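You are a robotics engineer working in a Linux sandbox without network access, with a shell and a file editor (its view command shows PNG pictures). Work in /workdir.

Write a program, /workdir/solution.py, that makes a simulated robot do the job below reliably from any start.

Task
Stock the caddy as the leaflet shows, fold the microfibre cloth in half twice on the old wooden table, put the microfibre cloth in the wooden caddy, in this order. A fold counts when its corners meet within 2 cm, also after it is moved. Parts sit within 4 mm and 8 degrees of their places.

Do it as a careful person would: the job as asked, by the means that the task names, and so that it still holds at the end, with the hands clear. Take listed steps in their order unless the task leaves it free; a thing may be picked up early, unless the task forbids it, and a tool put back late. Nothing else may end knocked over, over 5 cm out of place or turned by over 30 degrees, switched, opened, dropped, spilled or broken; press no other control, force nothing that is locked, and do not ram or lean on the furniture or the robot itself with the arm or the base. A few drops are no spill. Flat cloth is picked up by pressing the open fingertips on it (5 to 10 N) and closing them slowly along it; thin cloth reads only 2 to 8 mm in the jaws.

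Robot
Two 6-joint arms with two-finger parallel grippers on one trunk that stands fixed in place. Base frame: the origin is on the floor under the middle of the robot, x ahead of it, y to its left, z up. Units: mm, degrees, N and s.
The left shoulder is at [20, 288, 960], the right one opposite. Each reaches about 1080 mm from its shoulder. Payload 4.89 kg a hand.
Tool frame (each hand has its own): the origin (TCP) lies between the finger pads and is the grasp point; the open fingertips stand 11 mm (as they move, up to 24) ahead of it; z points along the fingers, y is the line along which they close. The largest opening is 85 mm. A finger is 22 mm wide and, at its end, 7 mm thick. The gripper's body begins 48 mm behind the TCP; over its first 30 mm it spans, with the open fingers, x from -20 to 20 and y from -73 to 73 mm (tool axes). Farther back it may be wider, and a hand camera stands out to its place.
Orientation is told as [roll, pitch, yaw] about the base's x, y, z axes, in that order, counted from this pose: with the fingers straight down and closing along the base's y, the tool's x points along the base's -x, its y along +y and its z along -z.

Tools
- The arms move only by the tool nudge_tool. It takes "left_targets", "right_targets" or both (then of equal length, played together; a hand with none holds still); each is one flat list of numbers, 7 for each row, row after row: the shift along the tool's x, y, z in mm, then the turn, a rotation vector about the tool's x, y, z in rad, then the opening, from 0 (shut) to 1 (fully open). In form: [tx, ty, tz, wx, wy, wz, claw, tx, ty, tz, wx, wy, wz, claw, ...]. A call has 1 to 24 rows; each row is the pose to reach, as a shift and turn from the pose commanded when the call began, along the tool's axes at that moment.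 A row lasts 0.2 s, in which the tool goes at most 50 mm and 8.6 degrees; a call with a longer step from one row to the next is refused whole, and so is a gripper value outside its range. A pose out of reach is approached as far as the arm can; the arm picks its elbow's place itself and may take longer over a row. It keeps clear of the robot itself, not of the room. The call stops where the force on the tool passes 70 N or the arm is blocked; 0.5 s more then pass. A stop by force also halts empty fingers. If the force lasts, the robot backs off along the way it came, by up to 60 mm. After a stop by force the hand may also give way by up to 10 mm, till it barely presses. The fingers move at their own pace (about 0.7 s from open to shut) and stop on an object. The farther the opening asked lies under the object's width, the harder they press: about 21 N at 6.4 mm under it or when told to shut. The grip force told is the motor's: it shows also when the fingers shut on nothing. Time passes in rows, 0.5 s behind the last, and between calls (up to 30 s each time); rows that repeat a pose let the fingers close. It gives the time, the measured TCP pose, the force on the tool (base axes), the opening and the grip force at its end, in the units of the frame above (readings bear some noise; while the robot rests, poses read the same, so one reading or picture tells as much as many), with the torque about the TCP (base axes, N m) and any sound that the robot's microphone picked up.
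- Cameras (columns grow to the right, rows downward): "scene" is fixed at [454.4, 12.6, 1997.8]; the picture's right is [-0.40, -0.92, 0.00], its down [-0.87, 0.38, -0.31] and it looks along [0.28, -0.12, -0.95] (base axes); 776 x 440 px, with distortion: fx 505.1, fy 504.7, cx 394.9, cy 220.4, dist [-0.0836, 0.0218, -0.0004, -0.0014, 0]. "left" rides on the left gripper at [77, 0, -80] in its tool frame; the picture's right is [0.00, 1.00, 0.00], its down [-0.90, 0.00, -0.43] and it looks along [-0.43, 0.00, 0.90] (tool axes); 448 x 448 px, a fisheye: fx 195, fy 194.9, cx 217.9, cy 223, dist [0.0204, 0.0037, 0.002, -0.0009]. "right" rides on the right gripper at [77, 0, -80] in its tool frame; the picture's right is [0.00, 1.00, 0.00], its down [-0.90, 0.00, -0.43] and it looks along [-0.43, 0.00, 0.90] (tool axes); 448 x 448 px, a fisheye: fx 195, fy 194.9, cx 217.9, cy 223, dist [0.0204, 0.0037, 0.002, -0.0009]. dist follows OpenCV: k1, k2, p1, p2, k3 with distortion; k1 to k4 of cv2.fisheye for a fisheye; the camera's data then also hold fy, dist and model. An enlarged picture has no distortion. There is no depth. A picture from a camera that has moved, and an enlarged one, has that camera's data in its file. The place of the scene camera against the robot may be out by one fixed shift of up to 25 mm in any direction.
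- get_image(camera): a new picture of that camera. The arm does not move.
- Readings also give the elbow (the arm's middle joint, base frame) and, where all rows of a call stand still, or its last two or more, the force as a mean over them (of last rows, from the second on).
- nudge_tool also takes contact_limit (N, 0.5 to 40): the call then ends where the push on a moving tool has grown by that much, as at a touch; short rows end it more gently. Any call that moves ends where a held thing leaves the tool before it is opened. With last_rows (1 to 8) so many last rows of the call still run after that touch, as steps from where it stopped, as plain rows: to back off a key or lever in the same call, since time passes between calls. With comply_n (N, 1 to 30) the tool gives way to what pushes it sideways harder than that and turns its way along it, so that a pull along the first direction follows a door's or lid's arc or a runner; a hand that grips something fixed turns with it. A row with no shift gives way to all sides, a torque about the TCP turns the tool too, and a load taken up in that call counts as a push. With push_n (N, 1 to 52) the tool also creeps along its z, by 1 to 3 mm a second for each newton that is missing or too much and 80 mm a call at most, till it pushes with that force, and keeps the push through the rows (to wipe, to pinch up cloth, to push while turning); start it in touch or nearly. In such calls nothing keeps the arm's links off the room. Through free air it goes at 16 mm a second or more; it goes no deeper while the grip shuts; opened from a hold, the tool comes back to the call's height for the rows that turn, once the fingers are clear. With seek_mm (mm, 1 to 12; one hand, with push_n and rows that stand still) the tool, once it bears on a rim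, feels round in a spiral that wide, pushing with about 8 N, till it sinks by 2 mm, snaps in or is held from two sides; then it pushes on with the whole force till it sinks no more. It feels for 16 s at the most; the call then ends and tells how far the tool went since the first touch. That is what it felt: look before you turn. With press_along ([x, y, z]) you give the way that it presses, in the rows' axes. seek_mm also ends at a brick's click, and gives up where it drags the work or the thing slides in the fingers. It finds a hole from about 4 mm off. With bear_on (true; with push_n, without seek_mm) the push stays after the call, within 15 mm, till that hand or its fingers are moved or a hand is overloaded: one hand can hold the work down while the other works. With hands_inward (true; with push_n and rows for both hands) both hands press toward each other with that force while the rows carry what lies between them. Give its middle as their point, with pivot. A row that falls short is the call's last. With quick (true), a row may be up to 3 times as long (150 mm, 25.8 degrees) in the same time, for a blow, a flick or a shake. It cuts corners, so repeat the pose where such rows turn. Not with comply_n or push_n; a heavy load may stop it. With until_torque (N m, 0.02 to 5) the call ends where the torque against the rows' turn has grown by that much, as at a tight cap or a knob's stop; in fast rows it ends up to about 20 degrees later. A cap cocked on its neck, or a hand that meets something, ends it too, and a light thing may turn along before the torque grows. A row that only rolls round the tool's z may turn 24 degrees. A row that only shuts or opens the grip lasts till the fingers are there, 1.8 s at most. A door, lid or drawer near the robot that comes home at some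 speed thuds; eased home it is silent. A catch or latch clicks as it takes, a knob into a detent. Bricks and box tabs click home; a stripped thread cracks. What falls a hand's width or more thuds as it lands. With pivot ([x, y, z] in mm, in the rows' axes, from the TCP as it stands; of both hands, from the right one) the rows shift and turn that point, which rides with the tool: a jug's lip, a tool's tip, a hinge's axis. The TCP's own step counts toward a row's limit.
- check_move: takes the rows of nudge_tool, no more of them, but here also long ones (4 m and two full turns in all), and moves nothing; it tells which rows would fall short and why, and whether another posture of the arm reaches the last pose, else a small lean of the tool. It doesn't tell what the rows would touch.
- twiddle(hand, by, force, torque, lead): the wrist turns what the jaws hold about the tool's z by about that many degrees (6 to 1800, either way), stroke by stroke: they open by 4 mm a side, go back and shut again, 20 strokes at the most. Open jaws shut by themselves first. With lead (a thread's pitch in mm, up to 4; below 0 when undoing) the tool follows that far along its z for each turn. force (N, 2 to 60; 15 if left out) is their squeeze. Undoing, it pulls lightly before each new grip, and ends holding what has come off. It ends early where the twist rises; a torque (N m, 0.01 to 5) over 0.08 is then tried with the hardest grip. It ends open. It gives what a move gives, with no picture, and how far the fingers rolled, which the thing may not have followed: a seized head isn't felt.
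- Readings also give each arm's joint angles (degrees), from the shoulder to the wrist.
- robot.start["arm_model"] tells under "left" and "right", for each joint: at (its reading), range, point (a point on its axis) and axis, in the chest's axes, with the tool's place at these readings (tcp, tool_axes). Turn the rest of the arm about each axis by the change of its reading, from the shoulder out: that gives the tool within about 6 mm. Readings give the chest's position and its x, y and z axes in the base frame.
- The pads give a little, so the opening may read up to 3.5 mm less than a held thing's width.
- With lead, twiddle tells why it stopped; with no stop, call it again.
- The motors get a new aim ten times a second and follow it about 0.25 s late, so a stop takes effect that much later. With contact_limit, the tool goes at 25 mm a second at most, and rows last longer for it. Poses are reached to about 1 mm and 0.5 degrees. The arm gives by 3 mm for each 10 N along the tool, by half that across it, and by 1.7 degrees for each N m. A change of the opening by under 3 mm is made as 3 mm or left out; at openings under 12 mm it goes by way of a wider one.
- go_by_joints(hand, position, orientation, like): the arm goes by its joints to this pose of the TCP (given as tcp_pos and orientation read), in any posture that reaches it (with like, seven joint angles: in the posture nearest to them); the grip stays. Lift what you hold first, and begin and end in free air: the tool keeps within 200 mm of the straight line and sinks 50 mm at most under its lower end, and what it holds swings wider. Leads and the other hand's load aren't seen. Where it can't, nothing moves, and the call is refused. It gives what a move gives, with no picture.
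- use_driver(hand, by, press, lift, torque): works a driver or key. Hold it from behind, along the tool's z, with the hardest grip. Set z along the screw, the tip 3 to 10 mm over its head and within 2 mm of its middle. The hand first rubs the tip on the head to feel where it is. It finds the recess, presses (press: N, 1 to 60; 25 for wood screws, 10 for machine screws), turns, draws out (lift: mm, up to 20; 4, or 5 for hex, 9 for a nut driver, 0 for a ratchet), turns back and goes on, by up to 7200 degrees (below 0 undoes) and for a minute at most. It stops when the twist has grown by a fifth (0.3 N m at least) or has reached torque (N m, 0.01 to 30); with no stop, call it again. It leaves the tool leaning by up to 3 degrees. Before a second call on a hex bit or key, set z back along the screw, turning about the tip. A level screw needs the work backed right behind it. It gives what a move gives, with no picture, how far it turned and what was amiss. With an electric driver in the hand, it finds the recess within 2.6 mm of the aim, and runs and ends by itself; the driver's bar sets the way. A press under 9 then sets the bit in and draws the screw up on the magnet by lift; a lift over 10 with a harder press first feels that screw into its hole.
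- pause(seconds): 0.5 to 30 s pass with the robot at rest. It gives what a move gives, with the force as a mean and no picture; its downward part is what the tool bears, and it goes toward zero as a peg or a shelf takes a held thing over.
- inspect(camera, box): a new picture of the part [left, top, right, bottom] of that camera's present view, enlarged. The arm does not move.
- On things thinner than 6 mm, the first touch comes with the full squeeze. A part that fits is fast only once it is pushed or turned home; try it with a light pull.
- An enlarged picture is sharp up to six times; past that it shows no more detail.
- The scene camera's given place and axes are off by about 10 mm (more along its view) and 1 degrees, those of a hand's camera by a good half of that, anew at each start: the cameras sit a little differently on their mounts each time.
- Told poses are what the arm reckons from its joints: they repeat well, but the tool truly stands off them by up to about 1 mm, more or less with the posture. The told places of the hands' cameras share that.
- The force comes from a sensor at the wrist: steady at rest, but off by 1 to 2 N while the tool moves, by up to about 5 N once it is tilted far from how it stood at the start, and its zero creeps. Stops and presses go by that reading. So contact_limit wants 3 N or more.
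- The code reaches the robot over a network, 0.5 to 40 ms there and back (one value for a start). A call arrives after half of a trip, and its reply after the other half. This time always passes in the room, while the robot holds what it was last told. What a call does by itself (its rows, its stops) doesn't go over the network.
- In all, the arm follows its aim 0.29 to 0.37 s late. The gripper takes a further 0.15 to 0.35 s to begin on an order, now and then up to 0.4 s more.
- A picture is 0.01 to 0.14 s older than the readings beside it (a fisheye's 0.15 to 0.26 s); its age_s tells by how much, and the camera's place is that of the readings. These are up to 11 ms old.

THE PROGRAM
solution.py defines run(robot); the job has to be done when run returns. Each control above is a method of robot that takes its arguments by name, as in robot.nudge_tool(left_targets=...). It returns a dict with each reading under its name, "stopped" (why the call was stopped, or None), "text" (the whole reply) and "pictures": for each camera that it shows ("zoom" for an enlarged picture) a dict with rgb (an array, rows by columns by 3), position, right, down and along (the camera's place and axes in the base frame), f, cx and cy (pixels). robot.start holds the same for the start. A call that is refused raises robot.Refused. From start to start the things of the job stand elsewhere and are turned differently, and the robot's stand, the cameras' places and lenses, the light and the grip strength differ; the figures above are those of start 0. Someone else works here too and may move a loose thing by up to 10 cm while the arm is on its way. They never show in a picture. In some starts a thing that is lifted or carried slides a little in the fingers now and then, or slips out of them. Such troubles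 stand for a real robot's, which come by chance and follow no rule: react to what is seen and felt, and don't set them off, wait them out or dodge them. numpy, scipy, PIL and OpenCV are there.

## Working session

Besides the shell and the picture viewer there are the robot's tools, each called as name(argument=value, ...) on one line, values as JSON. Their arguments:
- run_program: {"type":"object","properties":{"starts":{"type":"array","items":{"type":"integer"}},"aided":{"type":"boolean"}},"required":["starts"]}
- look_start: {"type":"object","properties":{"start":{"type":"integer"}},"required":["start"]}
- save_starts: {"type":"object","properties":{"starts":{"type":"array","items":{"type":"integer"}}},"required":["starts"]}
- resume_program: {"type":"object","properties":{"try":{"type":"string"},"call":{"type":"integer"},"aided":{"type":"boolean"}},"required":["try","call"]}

Start 0 reads:
clock: 0.0
left_tcp_pos: [584.3, 123.0, 1033.3]
left_orientation: [0.0, 0.0, 0.0]
left_contact_force: [0.0, 0.0, 0.0]
left_ft_torque: [0.0, 0.0, 0.0]
left_gripper_width: 85.1
left_finger_force: 0.1
left_joint angles: [16.7, 14.6, 0.0, 89.5, 104.2, 90.0, 16.7]
left_elbow: [161.0, 382.9, 1371.1]
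right_tcp_pos: [583.8, -436.3, 997.8]
right_orientation: [0.1, 0.1, -0.1]
right_contact_force: [0.0, 0.0, 0.0]
right_ft_torque: [0.0, 0.0, 0.0]
right_gripper_width: 85.1
right_finger_force: 0.1
right_joint angles: [-16.6, 5.7, 0.0, 105.7, 111.3, 89.9, -16.5]
right_elbow: [101.9, -425.1, 1383.0]
chest position: [0.2, 0.2, 960.0]
chest axes: [[1.0, 0.0, 0.0], [0.0, 1.0, 0.0], [0.0, 0.0, 1.0]]
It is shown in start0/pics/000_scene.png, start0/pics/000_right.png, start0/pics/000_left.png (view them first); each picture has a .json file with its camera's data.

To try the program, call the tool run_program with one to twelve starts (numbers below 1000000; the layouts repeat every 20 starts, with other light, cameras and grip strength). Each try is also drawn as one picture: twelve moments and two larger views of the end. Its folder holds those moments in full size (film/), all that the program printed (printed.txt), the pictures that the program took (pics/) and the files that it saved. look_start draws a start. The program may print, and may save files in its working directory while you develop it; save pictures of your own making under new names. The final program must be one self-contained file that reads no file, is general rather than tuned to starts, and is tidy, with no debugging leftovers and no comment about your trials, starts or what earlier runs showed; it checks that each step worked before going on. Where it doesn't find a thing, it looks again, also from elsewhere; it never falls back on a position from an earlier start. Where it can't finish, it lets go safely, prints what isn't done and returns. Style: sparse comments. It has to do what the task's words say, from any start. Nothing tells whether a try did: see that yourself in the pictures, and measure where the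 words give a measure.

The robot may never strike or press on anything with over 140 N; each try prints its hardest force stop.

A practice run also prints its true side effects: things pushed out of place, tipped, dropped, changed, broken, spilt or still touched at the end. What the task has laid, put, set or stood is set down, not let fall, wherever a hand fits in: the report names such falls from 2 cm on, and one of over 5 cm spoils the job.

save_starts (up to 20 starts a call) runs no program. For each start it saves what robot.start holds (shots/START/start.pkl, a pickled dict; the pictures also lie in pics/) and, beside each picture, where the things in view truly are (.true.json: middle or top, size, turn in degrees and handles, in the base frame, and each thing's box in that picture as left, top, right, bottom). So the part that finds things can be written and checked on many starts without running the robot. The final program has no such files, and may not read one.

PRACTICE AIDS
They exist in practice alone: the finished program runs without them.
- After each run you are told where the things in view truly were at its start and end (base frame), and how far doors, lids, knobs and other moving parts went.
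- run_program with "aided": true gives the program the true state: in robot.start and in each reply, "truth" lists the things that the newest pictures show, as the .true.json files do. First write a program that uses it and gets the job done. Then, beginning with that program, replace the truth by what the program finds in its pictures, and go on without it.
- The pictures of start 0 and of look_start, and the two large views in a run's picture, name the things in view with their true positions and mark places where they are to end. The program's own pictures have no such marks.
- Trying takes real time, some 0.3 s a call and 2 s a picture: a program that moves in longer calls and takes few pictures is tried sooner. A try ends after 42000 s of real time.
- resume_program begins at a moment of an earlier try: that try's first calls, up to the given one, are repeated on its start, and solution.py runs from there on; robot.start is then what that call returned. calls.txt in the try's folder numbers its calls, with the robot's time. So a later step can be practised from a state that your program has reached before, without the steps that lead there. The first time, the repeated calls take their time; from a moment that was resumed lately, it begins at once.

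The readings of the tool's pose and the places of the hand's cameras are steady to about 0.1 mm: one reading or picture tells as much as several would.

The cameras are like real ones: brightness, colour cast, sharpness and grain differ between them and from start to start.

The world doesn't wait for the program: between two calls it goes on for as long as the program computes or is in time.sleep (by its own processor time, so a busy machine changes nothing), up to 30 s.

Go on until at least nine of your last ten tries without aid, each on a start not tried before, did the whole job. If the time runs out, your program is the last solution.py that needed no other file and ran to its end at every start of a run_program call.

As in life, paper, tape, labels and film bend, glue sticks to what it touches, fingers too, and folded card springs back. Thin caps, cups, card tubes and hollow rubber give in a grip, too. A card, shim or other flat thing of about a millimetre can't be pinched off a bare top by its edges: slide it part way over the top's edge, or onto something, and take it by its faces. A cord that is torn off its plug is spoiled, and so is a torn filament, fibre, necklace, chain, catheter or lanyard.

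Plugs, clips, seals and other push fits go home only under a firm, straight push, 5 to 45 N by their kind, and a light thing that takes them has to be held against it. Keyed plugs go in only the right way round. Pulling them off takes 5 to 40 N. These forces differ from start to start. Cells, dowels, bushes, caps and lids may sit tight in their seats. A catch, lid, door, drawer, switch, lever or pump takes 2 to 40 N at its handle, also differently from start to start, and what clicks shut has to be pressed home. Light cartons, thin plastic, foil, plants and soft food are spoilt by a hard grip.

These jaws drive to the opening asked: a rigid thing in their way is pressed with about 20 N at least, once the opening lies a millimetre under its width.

```bash
cd /workdir; ls -laR . | head -50; cat start0/pics/*.json; python3 -V; nproc; free -g
```

```text
.:
total 16
drwxr-xr-x  4 agent agent 4096 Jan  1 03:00 .
drwxr-xr-x 22 root  root  4096 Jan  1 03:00 ..
drwxr-xr-x  2 agent agent 4096 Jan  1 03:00 pics
drwxr-xr-x  3 agent agent 4096 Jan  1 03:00 start0

./pics:
total 8
drwxr-xr-x 2 agent agent 4096 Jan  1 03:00 .
drwxr-xr-x 4 agent agent 4096 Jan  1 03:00 ..

./start0:
total 12
drwxr-xr-x 3 agent agent 4096 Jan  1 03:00 .
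drwxr-xr-x 4 agent agent 4096 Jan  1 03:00 ..
drwxr-xr-x 2 agent agent 4096 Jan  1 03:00 pics

./start0/pics:
total 1052
drwxr-xr-x 2 agent agent   4096 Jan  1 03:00 .
drwxr-xr-x 3 agent agent   4096 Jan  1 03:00 ..
-rw-r--r-- 1 agent agent    267 Jan  1  1970 000_left.json
-rw-r--r-- 1 agent agent 265166 Jan  1  1970 000_left.png
-rw-r--r-- 1 agent agent    270 Jan  1  1970 000_right.json
-rw-r--r-- 1 agent agent 307884 Jan  1  1970 000_right.png
-rw-r--r-- 1 agent agent    273 Jan  1  1970 000_scene.json
-rw-r--r-- 1 agent agent 475595 Jan  1  1970 000_scene.png
{"position": [508.2, 122.3, 1112.8], "right": [0.0002, 1.0, -0.001], "down": [0.9033, 0.0003, 0.4291], "along": [0.4291, -0.001, -0.9033], "f": 195.0, "cx": 217.9, "cy": 223.0, "fy": 194.9, "dist": [0.0204, 0.0037, 0.002, -0.0009], "model": "fisheye", "age_s": 0.193}{"position": [507.9, -435.7, 1078.7], "right": [0.0022, 1.0, 0.0009], "down": [0.9038, -0.0024, 0.4281], "along": [0.4281, -0.0001, -0.9038], "f": 195.0, "cx": 217.9, "cy": 223.0, "fy": 194.9, "dist": [0.0204, 0.0037, 0.002, -0.0009], "model": "fisheye", "age_s": 0.217}{"position": [454.4, 12.6, 1997.8], "right": [-0.397, -0.9178, 0.0], "down": [-0.8734, 0.3778, -0.3073], "along": [0.282, -0.122, -0.9516], "f": 505.1, "cx": 394.9, "cy": 220.4, "fy": 504.7, "dist": [-0.0836, 0.0218, -0.0004, -0.0014, 0], "model": "radial", "age_s": 0.116}Python 3.13.15
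2
               total        used        free      shared  buff/cache   available
Mem:               3           0           3           0           0           3
Swap:              0           0           0
```

View /workdir/start0/pics/000_scene.png

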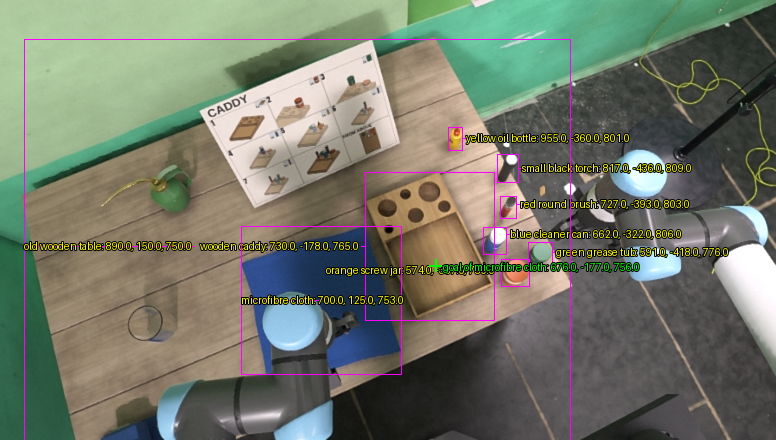

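View /workdir/start0/pics/000_right.png

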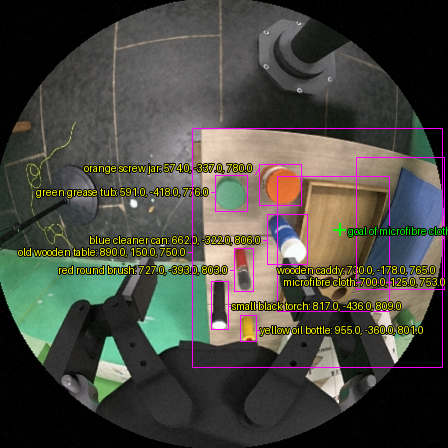

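View /workdir/start0/pics/000_left.png

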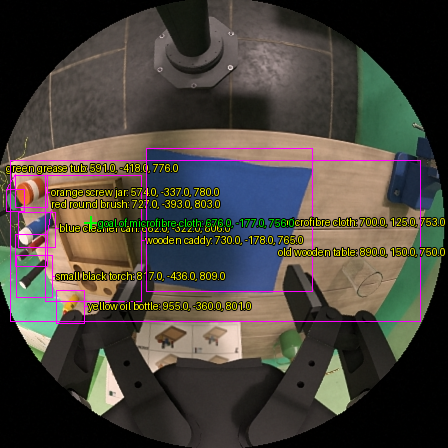

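save_starts(starts=[0,1,2,3,4,5,6,7,8,9,10,11,12,13,14,15,16,17,18,19])

```text
shots/0: start.pkl, pics/000_scene.true.json, pics/000_right.true.json, pics/000_left.true.json
shots/1: start.pkl, pics/000_scene.true.json, pics/000_right.true.json, pics/000_left.true.json
shots/2: start.pkl, pics/000_scene.true.json, pics/000_right.true.json, pics/000_left.true.json
shots/3: start.pkl, pics/000_scene.true.json, pics/000_right.true.json, pics/000_left.true.json
shots/4: start.pkl, pics/000_scene.true.json, pics/000_right.true.json, pics/000_left.true.json
shots/5: start.pkl, pics/000_scene.true.json, pics/000_right.true.json, pics/000_left.true.json
shots/6: start.pkl, pics/000_scene.true.json, pics/000_right.true.json, pics/000_left.true.json
shots/7: start.pkl, pics/000_scene.true.json, pics/000_right.true.json, pics/000_left.true.json
shots/8: start.pkl, pics/000_scene.true.json, pics/000_right.true.json, pics/000_left.true.json
shots/9: start.pkl, pics/000_scene.true.json, pics/000_right.true.json, pics/000_left.true.json
shots/10: start.pkl, pics/000_scene.true.json, pics/000_right.true.json, pics/000_left.true.json
shots/11: start.pkl, pics/000_scene.true.json, pics/000_right.true.json, pics/000_left.true.json
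shots/12: start.pkl, pics/000_scene.true.json, pics/000_right.true.json, pics/000_left.true.json
shots/13: start.pkl, pics/000_scene.true.json, pics/000_right.true.json, pics/000_left.true.json
shots/14: start.pkl, pics/000_scene.true.json, pics/000_right.true.json, pics/000_left.true.json
shots/15: start.pkl, pics/000_scene.true.json, pics/000_right.true.json, pics/000_left.true.json
shots/16: start.pkl, pics/000_scene.true.json, pics/000_right.true.json, pics/000_left.true.json
shots/17: start.pkl, pics/000_scene.true.json, pics/000_right.true.json, pics/000_left.true.json
shots/18: start.pkl, pics/000_scene.true.json, pics/000_right.true.json, pics/000_left.true.json
shots/19: start.pkl, pics/000_scene.true.json, pics/000_right.true.json, pics/000_left.true.json
```

```bash
cd /workdir; ls -la shots/0 shots/0/pics; cat shots/0/pics/000_scene.true.json; python3 -c "
import pickle
s=pickle.load(open('shots/0/start.pkl','rb'))
for k,v in s.items():
    if k=='pictures':
        for c,p in v.items(): print(c,{a:(b if a!='rgb' else b.shape) for a,b in p.items()})
    else: print(k,repr(v))
"; pip list 2>/dev/null
```

```text
shots/0:
total 2196
drwxr-xr-x  3 agent agent    4096 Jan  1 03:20 .
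drwxr-xr-x 22 agent agent    4096 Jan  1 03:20 ..
drwxr-xr-x  2 agent agent    4096 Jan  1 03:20 pics
-rw-r--r--  1 agent agent 2233512 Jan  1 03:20 start.pkl

shots/0/pics:
total 1068
drwxr-xr-x 2 agent agent   4096 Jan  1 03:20 .
drwxr-xr-x 3 agent agent   4096 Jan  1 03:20 ..
-rw-r--r-- 1 agent agent    267 Jan  1  1970 000_left.json
-rw-r--r-- 1 agent agent 262786 Jan  1  1970 000_left.png
-rw-r--r-- 1 agent agent   1810 Jan  1  1970 000_left.true.json
-rw-r--r-- 1 agent agent    270 Jan  1  1970 000_right.json
-rw-r--r-- 1 agent agent 311887 Jan  1  1970 000_right.png
-rw-r--r-- 1 agent agent   1825 Jan  1  1970 000_right.true.json
-rw-r--r-- 1 agent agent    273 Jan  1  1970 000_scene.json
-rw-r--r-- 1 agent agent 478446 Jan  1  1970 000_scene.png
-rw-r--r-- 1 agent agent   1823 Jan  1  1970 000_scene.true.json
{"time_s": 0.0, "things": [{"name": "wooden caddy", "centre": [730.0, -178.0, 765.0], "size": [206.0, 320.0, 30.0], "yaw": -90.0, "tilt": 0, "foot_top_z": [750.0, 780.0], "box": [365, 172, 494, 320]}, {"name": "orange screw jar", "centre": [574.0, -337.0, 780.0], "size": [56.0, 56.0, 61.0], "yaw": 13.0, "tilt": 0, "foot_top_z": [750.0, 811.0], "box": [501, 259, 529, 286]}, {"name": "green grease tub", "centre": [591.0, -418.0, 776.0], "size": [48.0, 48.0, 52.0], "yaw": -176.0, "tilt": 0, "foot_top_z": [750.0, 802.0], "box": [528, 242, 552, 265]}, {"name": "blue cleaner can", "centre": [662.0, -322.0, 806.0], "size": [38.0, 38.0, 112.0], "yaw": -71.0, "tilt": 0, "foot_top_z": [750.0, 862.0], "box": [483, 227, 506, 254]}, {"name": "yellow oil bottle", "centre": [955.0, -360.0, 801.0], "size": [30.0, 30.0, 102.0], "yaw": -166.0, "tilt": 0, "foot_top_z": [750.0, 852.0], "box": [448, 127, 462, 150]}, {"name": "small black torch", "centre": [817.0, -436.0, 809.0],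 "size": [31.0, 31.0, 118.0], "yaw": 41.0, "tilt": 0, "foot_top_z": [750.0, 868.0], "box": [497, 154, 518, 182]}, {"name": "red round brush", "centre": [727.0, -393.0, 803.0], "size": [23.0, 23.0, 107.0], "yaw": -77.0, "tilt": 0, "foot_top_z": [750.0, 857.0], "box": [500, 196, 516, 218]}, {"name": "microfibre cloth", "centre": [700.0, 125.0, 753.0], "corners": [[874.0, 269.0, 753.0], [553.0, 310.0, 754.0], [519.0, -11.0, 753.0], [839.0, -53.0, 754.0]], "top_z": 756.0, "own_corners": [[553.0, 310.0, 754.0], [519.0, -11.0, 753.0], [839.0, -53.0, 754.0], [874.0, 269.0, 753.0]], "lies_open": 1.0, "box": [241, 226, 401, 374]}, {"name": "old wooden table", "top": [890.0, 150.0, 750.0], "size": [1170.0, 740.0], "yaw": -90.0, "box": [24, 39, 570, 453]}, {"name": "wooden caddy", "top": [676.0, -177.0, 756.0], "size": [194.0, 199.0], "yaw": -90.0}]}stopped None
text 'clock: 0.0\nleft_tcp_pos: [584.3, 123.0, 1033.3]\nleft_orientation: [0.0, 0.0, 0.0]\nleft_contact_force: [0.0, 0.0, 0.0]\nleft_ft_torque: [0.0, 0.0, 0.0]\nleft_gripper_width: 85.1\nleft_finger_force: 0.1\nleft_joint angles: [16.7, 14.6, 0.0, 89.5, 104.2, 90.0, 16.7]\nleft_elbow: [161.0, 382.9, 1371.1]\nright_tcp_pos: [583.8, -436.3, 997.8]\nright_orientation: [0.1, 0.1, -0.1]\nright_contact_force: [0.0, 0.0, 0.0]\nright_ft_torque: [0.0, 0.0, 0.0]\nright_gripper_width: 85.1\nright_finger_force: 0.1\nright_joint angles: [-16.6, 5.7, 0.0, 105.7, 111.3, 89.9, -16.5]\nright_elbow: [101.9, -425.1, 1383.0]\nchest position: [0.2, 0.2, 960.0]\nchest axes: [[1.0, 0.0, 0.0], [0.0, 1.0, 0.0], [0.0, 0.0, 1.0]]'
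clock 0.0
left_tcp_pos [584.3, 123.0, 1033.3]
left_orientation [0.0, 0.0, 0.0]
left_contact_force [0.0, 0.0, 0.0]
left_ft_torque [0.0, 0.0, 0.0]
left_gripper_width 85.1
left_finger_force 0.1
left_joint angles [16.7, 14.6, 0.0, 89.5, 104.2, 90.0, 16.7]
left_elbow [161.0, 382.9, 1371.1]
right_tcp_pos [583.8, -436.3, 997.8]
right_orientation [0.1, 0.1, -0.1]
right_contact_force [0.0, 0.0, 0.0]
right_ft_torque [0.0, 0.0, 0.0]
right_gripper_width 85.1
right_finger_force 0.1
right_joint angles [-16.6, 5.7, 0.0, 105.7, 111.3, 89.9, -16.5]
right_elbow [101.9, -425.1, 1383.0]
chest position [0.2, 0.2, 960.0]
chest axes [[1.0, 0.0, 0.0], [0.0, 1.0, 0.0], [0.0, 0.0, 1.0]]
scene {'position': array([ 454.4,   12.6, 1997.8]), 'right': array([-0.397 , -0.9178,  0.    ]), 'down': array([-0.8734,  0.3778, -0.3073]), 'along': array([ 0.282 , -0.122 , -0.9516]), 'f': 505.1, 'cx': 394.9, 'cy': 220.4, 'fy': 504.7, 'dist': array([-0.0836,  0.0218, -0.0004, -0.0014,  0.    ]), 'model': 'radial', 'age_s': 0.116, 'rgb': (440, 776, 3)}
right {'position': array([ 507.9, -435.7, 1078.7]), 'right': array([2.2e-03, 1.0e+00, 9.0e-04]), 'down': array([ 0.9038, -0.0024,  0.4281]), 'along': array([ 4.281e-01, -1.000e-04, -9.038e-01]), 'f': 195.0, 'cx': 217.9, 'cy': 223.0, 'fy': 194.9, 'dist': array([ 0.0204,  0.0037,  0.002 , -0.0009]), 'model': 'fisheye', 'age_s': 0.217, 'rgb': (448, 448, 3)}
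left {'position': array([ 508.2,  122.3, 1112.8]), 'right': array([ 2.e-04,  1.e+00, -1.e-03]), 'down': array([9.033e-01, 3.000e-04, 4.291e-01]), 'along': array([ 0.4291, -0.001 , -0.9033]), 'f': 195.0, 'cx': 217.9, 'cy': 223.0, 'fy': 194.9, 'dist': array([ 0.0204,  0.0037,  0.002 , -0.0009]), 'model': 'fisheye', 'age_s': 0.193, 'rgb': (448, 448, 3)}
arm_model {'left': {'at': [16.66, 14.64, 0.0, 89.53, 104.16, 89.99, 16.67], 'range': [[-170.0, 170.0], [-95.0, 112.0], [0.0, 0.0], [2.0, 164.0], [-66.0, 273.0], [-170.0, 170.0], [-175.0, 175.0]], 'point': [[60.0, 420.0, 0.0], [20.4, 287.8, 0.0], [20.4, 287.8, 0.0], [160.9, 382.5, 411.2], [525.0, 273.5, 315.3], [488.6, 151.9, 315.3], [584.4, 123.2, 215.2]], 'axis': [[0.0, 0.0, -1.0], [0.2867, 0.958, 0.0], [0.0, 0.0, 0.0], [0.2867, 0.958, 0.0], [-0.2867, -0.958, 0.0], [0.958, -0.2867, -0.0001], [0.0002, 0.0002, 1.0]], 'slides': [False, False, False, False, False, False, False], 'tcp': [584.3, 123.1, 73.2], 'tool_axes': [[-1.0, -0.0001, 0.0002], [-0.0001, 1.0, -0.0002], [-0.0002, -0.0002, -1.0]]}, 'right': {'at': [-16.63, 5.66, 0.0, 105.71, 111.26, 89.95, -16.5], 'range': [[-170.0, 170.0], [-95.0, 112.0], [0.0, 0.0], [2.0, 164.0], [-66.0, 273.0], [-170.0, 170.0], [-175.0, 175.0]], 'point': [[60.0, -420.0, 0.0], [99.5, -287.8, 0.0], [99.5, -287.8, 0.0], [102.2, -425.3, 422.9], [452.0, -529.8, 280.1], [488.3, -408.1, 280.1], [584.0, -436.5, 179.9]], 'axis': [[0.0, 0.0, 1.0], [0.2862, 0.9582, 0.0], [0.0, 0.0, 0.0], [0.2862, 0.9582, 0.0], [-0.2862, -0.9582, 0.0], [-0.9582, 0.2862, 0.0019], [-0.0016, 0.0014, -1.0]], 'slides': [False, False, False, False, False, False, False], 'tcp': [583.7, -436.3, 37.8], 'tool_axes': [[-1.0, 0.0023, 0.0016], [0.0023, 1.0, 0.0014], [-0.0016, 0.0014, -1.0]]}}
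```

```bash
cd /workdir; python3 -c "
import cv2,numpy as np,json
print(cv2.__version__)
for g in range(0,20,4):
    ims=[cv2.imread(f'shots/{i}/pics/000_scene.png') for i in range(g,g+4)]
    H=max(i.shape[0] for i in ims);W=max(i.shape[1] for i in ims)
    ims=[cv2.copyMakeBorder(i,0,H-i.shape[0],0,W-i.shape[1],0) for i in ims]
    cv2.imwrite(f'pics/m{g}.png',np.vstack([np.hstack(ims[:2]),np.hstack(ims[2:])]))
for i in range(20):
    t=json.load(open(f'shots/{i}/pics/000_scene.true.json'))
    c=json.load(open(f'shots/{i}/pics/000_scene.json'))
    print('---',i,c['position'],c['f'],c['along'])
    for x in t['things']:
        x=dict(x);x.pop('box',0);x.pop('own_corners',0)
        print('  ',*[f'{v}' for v in x.values()])
"
```

```text
4.12.0
--- 0 [454.4, 12.6, 1997.8] 505.1 [0.282, -0.122, -0.9516]
   wooden caddy [730.0, -178.0, 765.0] [206.0, 320.0, 30.0] -90.0 0 [750.0, 780.0]
   orange screw jar [574.0, -337.0, 780.0] [56.0, 56.0, 61.0] 13.0 0 [750.0, 811.0]
   green grease tub [591.0, -418.0, 776.0] [48.0, 48.0, 52.0] -176.0 0 [750.0, 802.0]
   blue cleaner can [662.0, -322.0, 806.0] [38.0, 38.0, 112.0] -71.0 0 [750.0, 862.0]
   yellow oil bottle [955.0, -360.0, 801.0] [30.0, 30.0, 102.0] -166.0 0 [750.0, 852.0]
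   small black torch [817.0, -436.0, 809.0] [31.0, 31.0, 118.0] 41.0 0 [750.0, 868.0]
   red round brush [727.0, -393.0, 803.0] [23.0, 23.0, 107.0] -77.0 0 [750.0, 857.0]
   microfibre cloth [700.0, 125.0, 753.0] [[874.0, 269.0, 753.0], [553.0, 310.0, 754.0], [519.0, -11.0, 753.0], [839.0, -53.0, 754.0]] 756.0 1.0
   old wooden table [890.0, 150.0, 750.0] [1170.0, 740.0] -90.0
   wooden caddy [676.0, -177.0, 756.0] [194.0, 199.0] -90.0
--- 1 [-113.9, -756.5, 2209.3] 557.9 [0.4903, 0.4236, -0.7617]
   wooden caddy [698.0, -45.0, 765.0] [206.0, 320.0, 30.0] -90.0 0 [750.0, 780.0]
   orange screw jar [534.0, -260.0, 780.0] [56.0, 56.0, 61.0] -48.0 0 [750.0, 811.0]
   green grease tub [734.0, -195.0, 776.0] [48.0, 48.0, 52.0] 138.0 0 [750.0, 802.0]
   blue cleaner can [920.0, -193.0, 806.0] [38.0, 38.0, 112.0] 117.0 0 [750.0, 862.0]
   yellow oil bottle [842.0, -247.0, 801.0] [30.0, 30.0, 102.0] -49.0 0 [750.0, 852.0]
   small black torch [916.0, -115.0, 809.0] [31.0, 31.0, 118.0] 91.0 0 [750.0, 868.0]
   red round brush [605.0, -225.0, 803.0] [23.0, 23.0, 107.0] -70.0 0 [750.0, 857.0]
   microfibre cloth [760.0, 253.0, 753.0] [[934.0, 111.0, 754.0], [896.0, 432.0, 753.0], [575.0, 400.0, 754.0], [613.0, 79.0, 753.0]] 756.0 1.0
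   old wooden table [890.0, 300.0, 750.0] [1170.0, 740.0] -90.0
   wooden caddy [643.0, -45.0, 756.0] [194.0, 199.0] -90.0
--- 2 [341.4, 39.2, 2054.3] 453.5 [0.2087, -0.1971, -0.9579]
   wooden caddy [631.0, -246.0, 765.0] [206.0, 320.0, 30.0] -91.0 0 [750.0, 780.0]
   orange screw jar [488.0, -464.0, 780.0] [56.0, 56.0, 61.0] 3.0 0 [750.0, 811.0]
   green grease tub [612.0, -403.0, 776.0] [48.0, 48.0, 52.0] -90.0 0 [750.0, 802.0]
   blue cleaner can [855.0, -442.0, 806.0] [38.0, 38.0, 112.0] 109.0 0 [750.0, 862.0]
   yellow oil bottle [487.0, -388.0, 801.0] [30.0, 30.0, 102.0] 18.0 0 [750.0, 852.0]
   small black torch [702.0, -410.0, 809.0] [31.0, 31.0, 118.0] 39.0 0 [750.0, 868.0]
   red round brush [553.0, -385.0, 803.0] [23.0, 23.0, 107.0] -89.0 0 [750.0, 857.0]
   microfibre cloth [661.0, 97.0, 753.0] [[832.0, -49.0, 754.0], [801.0, 273.0, 753.0], [479.0, 248.0, 754.0], [510.0, -73.0, 753.0]] 756.0 1.0
   old wooden table [840.0, 100.0, 750.0] [1170.0, 740.0] -90.0
   wooden caddy [576.0, -245.0, 756.0] [194.0, 199.0] -91.0
   leaflet [1005.0, -156.0, 883.0] [420.0, 193.0, 265.0] -101.0 0 [750.0, 1015.0]
--- 3 [-192.5, -832.0, 1504.5] 557.9 [0.7182, 0.4708, -0.5124]
   wooden caddy [668.0, -184.0, 765.0] [206.0, 320.0, 30.0] -92.0 0 [750.0, 780.0]
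   orange screw jar [842.0, -378.0, 780.0] [56.0, 56.0, 61.0] -126.0 0 [750.0, 811.0]
   green grease tub [531.0, -407.0, 776.0] [48.0, 48.0, 52.0] -71.0 0 [750.0, 802.0]
   blue cleaner can [654.0, -363.0, 806.0] [38.0, 38.0, 112.0] -85.0 0 [750.0, 862.0]
   yellow oil bottle [725.0, -339.0, 801.0] [30.0, 30.0, 102.0] 103.0 0 [750.0, 852.0]
   small black torch [462.0, -405.0, 809.0] [31.0, 31.0, 118.0] -10.0 0 [750.0, 868.0]
   red round brush [686.0, -415.0, 803.0] [23.0, 23.0, 107.0] -128.0 0 [750.0, 857.0]
   microfibre cloth [697.0, 112.0, 753.0] [[879.0, -19.0, 754.0], [822.0, 299.0, 753.0], [503.0, 248.0, 754.0], [561.0, -70.0, 753.0]] 756.0 1.0
   old wooden table [840.0, 150.0, 750.0] [1170.0, 740.0] -90.0
   wooden caddy [614.0, -182.0, 756.0] [194.0, 199.0] -92.0
--- 4 [245.4, -298.9, 1802.8] 510.6 [0.4178, 0.211, -0.8837]
   wooden caddy [690.0, -135.0, 765.0] [206.0, 320.0, 30.0] -87.0 0 [750.0, 780.0]
   orange screw jar [495.0, -327.0, 780.0] [56.0, 56.0, 61.0] 145.0 0 [750.0, 811.0]
   green grease tub [587.0, -296.0, 776.0] [48.0, 48.0, 52.0] -70.0 0 [750.0, 802.0]
   blue cleaner can [974.0, -211.0, 806.0] [38.0, 38.0, 112.0] -67.0 0 [750.0, 862.0]
   yellow oil bottle [783.0, -374.0, 801.0] [30.0, 30.0, 102.0] -39.0 0 [750.0, 852.0]
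   small black torch [867.0, -293.0, 809.0] [31.0, 31.0, 118.0] 1.0 0 [750.0, 868.0]
   red round brush [705.0, -288.0, 803.0] [23.0, 23.0, 107.0] -92.0 0 [750.0, 857.0]
   microfibre cloth [668.0, 205.0, 753.0] [[860.0, 87.0, 754.0], [779.0, 401.0, 753.0], [465.0, 327.0, 754.0], [546.0, 14.0, 753.0]] 756.0 1.0
   old wooden table [840.0, 200.0, 750.0] [1170.0, 740.0] -90.0
   wooden caddy [636.0, -138.0, 756.0] [194.0, 199.0] -87.0
--- 5 [371.6, 79.4, 1984.1] 486.9 [0.2954, -0.1155, -0.9484]
   wooden caddy [678.0, -143.0, 765.0] [206.0, 320.0, 30.0] -90.0 0 [750.0, 780.0]
   orange screw jar [522.0, -328.0, 780.0] [56.0, 56.0, 61.0] 2.0 0 [750.0, 811.0]
   green grease tub [644.0, -310.0, 776.0] [48.0, 48.0, 52.0] -93.0 0 [750.0, 802.0]
   blue cleaner can [912.0, -334.0, 806.0] [38.0, 38.0, 112.0] 153.0 0 [750.0, 862.0]
   yellow oil bottle [834.0, -379.0, 801.0] [30.0, 30.0, 102.0] -28.0 0 [750.0, 852.0]
   small black torch [756.0, -325.0, 809.0] [31.0, 31.0, 118.0] -168.0 0 [750.0, 868.0]
   red round brush [729.0, -376.0, 803.0] [23.0, 23.0, 107.0] -82.0 0 [750.0, 857.0]
   microfibre cloth [680.0, 223.0, 753.0] [[841.0, 66.0, 754.0], [832.0, 389.0, 753.0], [509.0, 386.0, 754.0], [518.0, 63.0, 753.0]] 756.0 1.0
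   old wooden table [840.0, 200.0, 750.0] [1170.0, 740.0] -90.0
   wooden caddy [624.0, -143.0, 756.0] [194.0, 199.0] -90.0
   leaflet [1016.0, 86.0, 883.0] [420.0, 193.0, 265.0] -79.0 0 [750.0, 1015.0]
--- 6 [430.1, 21.4, 1996.9] 557.9 [0.3194, -0.1643, -0.9333]
   wooden caddy [722.0, -184.0, 765.0] [206.0, 320.0, 30.0] -87.0 0 [750.0, 780.0]
   orange screw jar [534.0, -348.0, 780.0] [56.0, 56.0, 61.0] 60.0 0 [750.0, 811.0]
   green grease tub [743.0, -342.0, 776.0] [48.0, 48.0, 52.0] -72.0 0 [750.0, 802.0]
   blue cleaner can [561.0, -428.0, 806.0] [38.0, 38.0, 112.0] -101.0 0 [750.0, 862.0]
   yellow oil bottle [938.0, -328.0, 801.0] [30.0, 30.0, 102.0] 58.0 0 [750.0, 852.0]
   small black torch [796.0, -415.0, 809.0] [31.0, 31.0, 118.0] -5.0 0 [750.0, 868.0]
   red round brush [677.0, -394.0, 803.0] [23.0, 23.0, 107.0] -95.0 0 [750.0, 857.0]
   microfibre cloth [721.0, 116.0, 753.0] [[892.0, 264.0, 753.0], [570.0, 298.0, 754.0], [543.0, -24.0, 753.0], [863.0, -59.0, 754.0]] 756.0 1.0
   old wooden table [890.0, 150.0, 750.0] [1170.0, 740.0] -90.0
   wooden caddy [668.0, -186.0, 756.0] [194.0, 199.0] -87.0
--- 7 [210.7, -695.8, 1245.6] 557.9 [0.6484, 0.6279, -0.4305]
   wooden caddy [748.0, -131.0, 765.0] [206.0, 320.0, 30.0] -89.0 0 [750.0, 780.0]
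   orange screw jar [688.0, -296.0, 780.0] [56.0, 56.0, 61.0] 10.0 0 [750.0, 811.0]
   green grease tub [828.0, -351.0, 776.0] [48.0, 48.0, 52.0] 2.0 0 [750.0, 802.0]
   blue cleaner can [762.0, -304.0, 806.0] [38.0, 38.0, 112.0] -98.0 0 [750.0, 862.0]
   yellow oil bottle [910.0, -368.0, 801.0] [30.0, 30.0, 102.0] -10.0 0 [750.0, 852.0]
   small black torch [855.0, -276.0, 809.0] [31.0, 31.0, 118.0] -133.0 0 [750.0, 868.0]
   red round brush [769.0, -367.0, 803.0] [23.0, 23.0, 107.0] -93.0 0 [750.0, 857.0]
   microfibre cloth [753.0, 187.0, 753.0] [[926.0, 43.0, 754.0], [891.0, 365.0, 753.0], [569.0, 336.0, 754.0], [604.0, 15.0, 753.0]] 756.0 1.0
   old wooden table [940.0, 200.0, 750.0] [1170.0, 740.0] -90.0
   wooden caddy [694.0, -132.0, 756.0] [194.0, 199.0] -89.0
--- 8 [629.7, -610.9, 1630.0] 557.9 [0.2883, 0.5226, -0.8024]
   wooden caddy [687.0, -43.0, 765.0] [206.0, 320.0, 30.0] -90.0 0 [750.0, 780.0]
   orange screw jar [584.0, -208.0, 780.0] [56.0, 56.0, 61.0] 5.0 0 [750.0, 811.0]
   green grease tub [775.0, -261.0, 776.0] [48.0, 48.0, 52.0] -66.0 0 [750.0, 802.0]
   blue cleaner can [899.0, -132.0, 806.0] [38.0, 38.0, 112.0] -12.0 0 [750.0, 862.0]
   yellow oil bottle [995.0, -226.0, 801.0] [30.0, 30.0, 102.0] -85.0 0 [750.0, 852.0]
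   small black torch [900.0, -206.0, 809.0] [31.0, 31.0, 118.0] -12.0 0 [750.0, 868.0]
   red round brush [700.0, -234.0, 803.0] [23.0, 23.0, 107.0] -113.0 0 [750.0, 857.0]
   microfibre cloth [721.0, 296.0, 753.0] [[893.0, 441.0, 753.0], [572.0, 480.0, 754.0], [540.0, 158.0, 753.0], [860.0, 119.0, 754.0]] 756.0 1.0
   old wooden table [890.0, 300.0, 750.0] [1170.0, 740.0] -90.0
   wooden caddy [633.0, -42.0, 756.0] [194.0, 199.0] -90.0
--- 9 [404.5, -92.8, 1988.3] 529.0 [0.2178, 0.0473, -0.9749]
   wooden caddy [632.0, -157.0, 765.0] [206.0, 320.0, 30.0] -90.0 0 [750.0, 780.0]
   orange screw jar [569.0, -312.0, 780.0] [56.0, 56.0, 61.0] -98.0 0 [750.0, 811.0]
   green grease tub [712.0, -386.0, 776.0] [48.0, 48.0, 52.0] 70.0 0 [750.0, 802.0]
   blue cleaner can [868.0, -179.0, 806.0] [38.0, 38.0, 112.0] 130.0 0 [750.0, 862.0]
   yellow oil bottle [847.0, -265.0, 801.0] [30.0, 30.0, 102.0] -93.0 0 [750.0, 852.0]
   small black torch [488.0, -312.0, 809.0] [31.0, 31.0, 118.0] 94.0 0 [750.0, 868.0]
   red round brush [657.0, -316.0, 803.0] [23.0, 23.0, 107.0] -118.0 0 [750.0, 857.0]
   microfibre cloth [659.0, 183.0, 753.0] [[837.0, 322.0, 753.0], [518.0, 373.0, 754.0], [473.0, 52.0, 753.0], [792.0, 1.0, 754.0]] 756.0 1.0
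   old wooden table [840.0, 200.0, 750.0] [1170.0, 740.0] -90.0
   wooden caddy [578.0, -157.0, 756.0] [194.0, 199.0] -90.0
--- 10 [337.3, -857.2, 1116.1] 528.1 [0.4877, 0.8214, -0.2957]
   wooden caddy [647.0, -142.0, 765.0] [206.0, 320.0, 30.0] -94.0 0 [750.0, 780.0]
   orange screw jar [500.0, -357.0, 780.0] [56.0, 56.0, 61.0] 4.0 0 [750.0, 811.0]
   green grease tub [593.0, -309.0, 776.0] [48.0, 48.0, 52.0] -87.0 0 [750.0, 802.0]
   blue cleaner can [942.0, -284.0, 806.0] [38.0, 38.0, 112.0] -117.0 0 [750.0, 862.0]
   yellow oil bottle [750.0, -327.0, 801.0] [30.0, 30.0, 102.0] -107.0 0 [750.0, 852.0]
   small black torch [821.0, -343.0, 809.0] [31.0, 31.0, 118.0] 50.0 0 [750.0, 868.0]
   red round brush [695.0, -335.0, 803.0] [23.0, 23.0, 107.0] -109.0 0 [750.0, 857.0]
   microfibre cloth [701.0, 159.0, 753.0] [[880.0, 24.0, 754.0], [831.0, 343.0, 753.0], [510.0, 299.0, 754.0], [561.0, -20.0, 753.0]] 756.0 1.0
   old wooden table [840.0, 200.0, 750.0] [1170.0, 740.0] -90.0
   wooden caddy [593.0, -138.0, 756.0] [194.0, 199.0] -94.0
--- 11 [50.1, -1448.8, 1576.8] 557.9 [0.4398, 0.7809, -0.4436]
   wooden caddy [634.0, -137.0, 765.0] [206.0, 320.0, 30.0] -91.0 0 [750.0, 780.0]
   orange screw jar [497.0, -357.0, 780.0] [56.0, 56.0, 61.0] -84.0 0 [750.0, 811.0]
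   green grease tub [939.0, -339.0, 776.0] [48.0, 48.0, 52.0] 121.0 0 [750.0, 802.0]
   blue cleaner can [583.0, -302.0, 806.0] [38.0, 38.0, 112.0] 85.0 0 [750.0, 862.0]
   yellow oil bottle [909.0, -257.0, 801.0] [30.0, 30.0, 102.0] 168.0 0 [750.0, 852.0]
   small black torch [702.0, -299.0, 809.0] [31.0, 31.0, 118.0] 6.0 0 [750.0, 868.0]
   red round brush [758.0, -348.0, 803.0] [23.0, 23.0, 107.0] -66.0 0 [750.0, 857.0]
   microfibre cloth [666.0, 176.0, 753.0] [[825.0, 17.0, 754.0], [820.0, 340.0, 753.0], [497.0, 341.0, 754.0], [502.0, 18.0, 753.0]] 756.0 1.0
   old wooden table [840.0, 200.0, 750.0] [1170.0, 740.0] -90.0
   wooden caddy [580.0, -136.0, 756.0] [194.0, 199.0] -91.0
--- 12 [375.9, -969.7, 1798.3] 557.9 [0.3264, 0.6049, -0.7263]
   wooden caddy [648.0, -145.0, 765.0] [206.0, 320.0, 30.0] -90.0 0 [750.0, 780.0]
   orange screw jar [537.0, -318.0, 780.0] [56.0, 56.0, 61.0] -95.0 0 [750.0, 811.0]
   green grease tub [591.0, -390.0, 776.0] [48.0, 48.0, 52.0] 84.0 0 [750.0, 802.0]
   blue cleaner can [769.0, -321.0, 806.0] [38.0, 38.0, 112.0] -95.0 0 [750.0, 862.0]
   yellow oil bottle [852.0, -385.0, 801.0] [30.0, 30.0, 102.0] 54.0 0 [750.0, 852.0]
   small black torch [915.0, -261.0, 809.0] [31.0, 31.0, 118.0] 33.0 0 [750.0, 868.0]
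   red round brush [648.0, -358.0, 803.0] [23.0, 23.0, 107.0] -96.0 0 [750.0, 857.0]
   microfibre cloth [662.0, 219.0, 753.0] [[854.0, 102.0, 754.0], [772.0, 415.0, 753.0], [458.0, 340.0, 754.0], [541.0, 27.0, 753.0]] 756.0 1.0
   old wooden table [840.0, 200.0, 750.0] [1170.0, 740.0] -90.0
   wooden caddy [593.0, -145.0, 756.0] [194.0, 199.0] -90.0
--- 13 [11.7, -605.6, 1297.7] 557.9 [0.7033, 0.5271, -0.477]
   wooden caddy [654.0, -130.0, 765.0] [206.0, 320.0, 30.0] -90.0 0 [750.0, 780.0]
   orange screw jar [509.0, -343.0, 780.0] [56.0, 56.0, 61.0] 2.0 0 [750.0, 811.0]
   green grease tub [760.0, -347.0, 776.0] [48.0, 48.0, 52.0] 58.0 0 [750.0, 802.0]
   blue cleaner can [664.0, -294.0, 806.0] [38.0, 38.0, 112.0] 161.0 0 [750.0, 862.0]
   yellow oil bottle [577.0, -340.0, 801.0] [30.0, 30.0, 102.0] -41.0 0 [750.0, 852.0]
   small black torch [908.0, -299.0, 809.0] [31.0, 31.0, 118.0] -162.0 0 [750.0, 868.0]
   red round brush [679.0, -383.0, 803.0] [23.0, 23.0, 107.0] -102.0 0 [750.0, 857.0]
   microfibre cloth [670.0, 184.0, 753.0] [[833.0, 29.0, 754.0], [819.0, 352.0, 753.0], [496.0, 345.0, 754.0], [510.0, 22.0, 753.0]] 756.0 1.0
   old wooden table [840.0, 200.0, 750.0] [1170.0, 740.0] -90.0
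   wooden caddy [600.0, -130.0, 756.0] [194.0, 199.0] -90.0
--- 14 [223.5, -232.9, 1806.3] 557.9 [0.4994, 0.1715, -0.8492]
   wooden caddy [731.0, -183.0, 765.0] [206.0, 320.0, 30.0] -88.0 0 [750.0, 780.0]
   orange screw jar [677.0, -357.0, 780.0] [56.0, 56.0, 61.0] 96.0 0 [750.0, 811.0]
   green grease tub [589.0, -339.0, 776.0] [48.0, 48.0, 52.0] -100.0 0 [750.0, 802.0]
   blue cleaner can [585.0, -440.0, 806.0] [38.0, 38.0, 112.0] -61.0 0 [750.0, 862.0]
   yellow oil bottle [835.0, -401.0, 801.0] [30.0, 30.0, 102.0] -178.0 0 [750.0, 852.0]
   small black torch [1026.0, -309.0, 809.0] [31.0, 31.0, 118.0] 103.0 0 [750.0, 868.0]
   red round brush [744.0, -370.0, 803.0] [23.0, 23.0, 107.0] -79.0 0 [750.0, 857.0]
   microfibre cloth [796.0, 116.0, 753.0] [[981.0, -12.0, 754.0], [918.0, 305.0, 753.0], [600.0, 249.0, 754.0], [663.0, -68.0, 753.0]] 756.0 1.0
   old wooden table [940.0, 150.0, 750.0] [1170.0, 740.0] -90.0
   wooden caddy [677.0, -185.0, 756.0] [194.0, 199.0] -88.0
--- 15 [174.8, 909.8, 1649.3] 362.0 [0.3426, -0.5361, -0.7715]
   wooden caddy [641.0, -94.0, 765.0] [206.0, 320.0, 30.0] -90.0 0 [750.0, 780.0]
   orange screw jar [717.0, -315.0, 780.0] [56.0, 56.0, 61.0] -166.0 0 [750.0, 811.0]
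   green grease tub [551.0, -256.0, 776.0] [48.0, 48.0, 52.0] -145.0 0 [750.0, 802.0]
   blue cleaner can [724.0, -241.0, 806.0] [38.0, 38.0, 112.0] -87.0 0 [750.0, 862.0]
   yellow oil bottle [836.0, -147.0, 801.0] [30.0, 30.0, 102.0] -111.0 0 [750.0, 852.0]
   small black torch [908.0, -272.0, 809.0] [31.0, 31.0, 118.0] 143.0 0 [750.0, 868.0]
   red round brush [641.0, -284.0, 803.0] [23.0, 23.0, 107.0] -82.0 0 [750.0, 857.0]
   microfibre cloth [658.0, 258.0, 753.0] [[858.0, 155.0, 754.0], [755.0, 462.0, 753.0], [447.0, 364.0, 754.0], [550.0, 58.0, 753.0]] 756.0 1.0
   old wooden table [840.0, 250.0, 750.0] [1170.0, 740.0] -90.0
   wooden caddy [587.0, -94.0, 756.0] [194.0, 199.0] -90.0
--- 16 [482.4, -732.0, 1547.4] 502.0 [0.3406, 0.6013, -0.7228]
   wooden caddy [661.0, -150.0, 765.0] [206.0, 320.0, 30.0] -94.0 0 [750.0, 780.0]
   orange screw jar [581.0, -357.0, 780.0] [56.0, 56.0, 61.0] 7.0 0 [750.0, 811.0]
   green grease tub [903.0, -285.0, 776.0] [48.0, 48.0, 52.0] -139.0 0 [750.0, 802.0]
   blue cleaner can [691.0, -308.0, 806.0] [38.0, 38.0, 112.0] -76.0 0 [750.0, 862.0]
   yellow oil bottle [719.0, -369.0, 801.0] [30.0, 30.0, 102.0] 156.0 0 [750.0, 852.0]
   small black torch [779.0, -333.0, 809.0] [31.0, 31.0, 118.0] 12.0 0 [750.0, 868.0]
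   red round brush [584.0, -294.0, 803.0] [23.0, 23.0, 107.0] -80.0 0 [750.0, 857.0]
   microfibre cloth [663.0, 172.0, 753.0] [[820.0, 11.0, 754.0], [819.0, 335.0, 753.0], [496.0, 340.0, 754.0], [497.0, 16.0, 753.0]] 756.0 1.0
   old wooden table [840.0, 200.0, 750.0] [1170.0, 740.0] -90.0
   wooden caddy [607.0, -146.0, 756.0] [194.0, 199.0] -94.0
--- 17 [218.5, -727.1, 1093.1] 557.9 [0.647, 0.7165, -0.2606]
   wooden caddy [696.0, -102.0, 765.0] [206.0, 320.0, 30.0] -90.0 0 [750.0, 780.0]
   orange screw jar [554.0, -321.0, 780.0] [56.0, 56.0, 61.0] 178.0 0 [750.0, 811.0]
   green grease tub [634.0, -286.0, 776.0] [48.0, 48.0, 52.0] -100.0 0 [750.0, 802.0]
   blue cleaner can [1018.0, -168.0, 806.0] [38.0, 38.0, 112.0] 13.0 0 [750.0, 862.0]
   yellow oil bottle [787.0, -295.0, 801.0] [30.0, 30.0, 102.0] 60.0 0 [750.0, 852.0]
   small black torch [860.0, -284.0, 809.0] [31.0, 31.0, 118.0] -162.0 0 [750.0, 868.0]
   red round brush [735.0, -269.0, 803.0] [23.0, 23.0, 107.0] -85.0 0 [750.0, 857.0]
   microfibre cloth [752.0, 223.0, 753.0] [[910.0, 63.0, 753.0], [907.0, 386.0, 753.0], [584.0, 390.0, 754.0], [587.0, 66.0, 753.0]] 756.0 1.0
   old wooden table [890.0, 250.0, 750.0] [1170.0, 740.0] -90.0
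   wooden caddy [641.0, -102.0, 756.0] [194.0, 199.0] -90.0
--- 18 [489.6, 214.3, 2015.5] 505.6 [0.2687, -0.0434, -0.9623]
   wooden caddy [766.0, -142.0, 765.0] [206.0, 320.0, 30.0] -88.0 0 [750.0, 780.0]
   orange screw jar [538.0, -321.0, 780.0] [56.0, 56.0, 61.0] -173.0 0 [750.0, 811.0]
   green grease tub [761.0, -297.0, 776.0] [48.0, 48.0, 52.0] 175.0 0 [750.0, 802.0]
   blue cleaner can [684.0, -302.0, 806.0] [38.0, 38.0, 112.0] -44.0 0 [750.0, 862.0]
   yellow oil bottle [833.0, -322.0, 801.0] [30.0, 30.0, 102.0] 116.0 0 [750.0, 852.0]
   small black torch [552.0, -220.0, 809.0] [31.0, 31.0, 118.0] 62.0 0 [750.0, 868.0]
   red round brush [649.0, -360.0, 803.0] [23.0, 23.0, 107.0] -91.0 0 [750.0, 857.0]
   microfibre cloth [731.0, 149.0, 753.0] [[900.0, 0.0, 754.0], [874.0, 323.0, 753.0], [551.0, 303.0, 754.0], [577.0, -19.0, 753.0]] 755.0 1.0
   old wooden table [890.0, 200.0, 750.0] [1170.0, 740.0] -90.0
   wooden caddy [711.0, -144.0, 756.0] [194.0, 199.0] -88.0
--- 19 [615.5, -448.2, 1810.0] 557.9 [0.2413, 0.3308, -0.9123]
   wooden caddy [762.0, -96.0, 765.0] [206.0, 320.0, 30.0] -91.0 0 [750.0, 780.0]
   orange screw jar [629.0, -278.0, 780.0] [56.0, 56.0, 61.0] -50.0 0 [750.0, 811.0]
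   green grease tub [830.0, -306.0, 776.0] [48.0, 48.0, 52.0] -79.0 0 [750.0, 802.0]
   blue cleaner can [987.0, -277.0, 806.0] [38.0, 38.0, 112.0] 95.0 0 [750.0, 862.0]
   yellow oil bottle [896.0, -319.0, 801.0] [30.0, 30.0, 102.0] -89.0 0 [750.0, 852.0]
   small black torch [913.0, -247.0, 809.0] [31.0, 31.0, 118.0] -14.0 0 [750.0, 868.0]
   red round brush [756.0, -321.0, 803.0] [23.0, 23.0, 107.0] -90.0 0 [750.0, 857.0]
   microfibre cloth [772.0, 272.0, 753.0] [[958.0, 400.0, 753.0], [642.0, 469.0, 754.0], [579.0, 152.0, 753.0], [895.0, 83.0, 754.0]] 756.0 1.0
   old wooden table [940.0, 250.0, 750.0] [1170.0, 740.0] -90.0
   wooden caddy [707.0, -95.0, 756.0] [194.0, 199.0] -91.0
```

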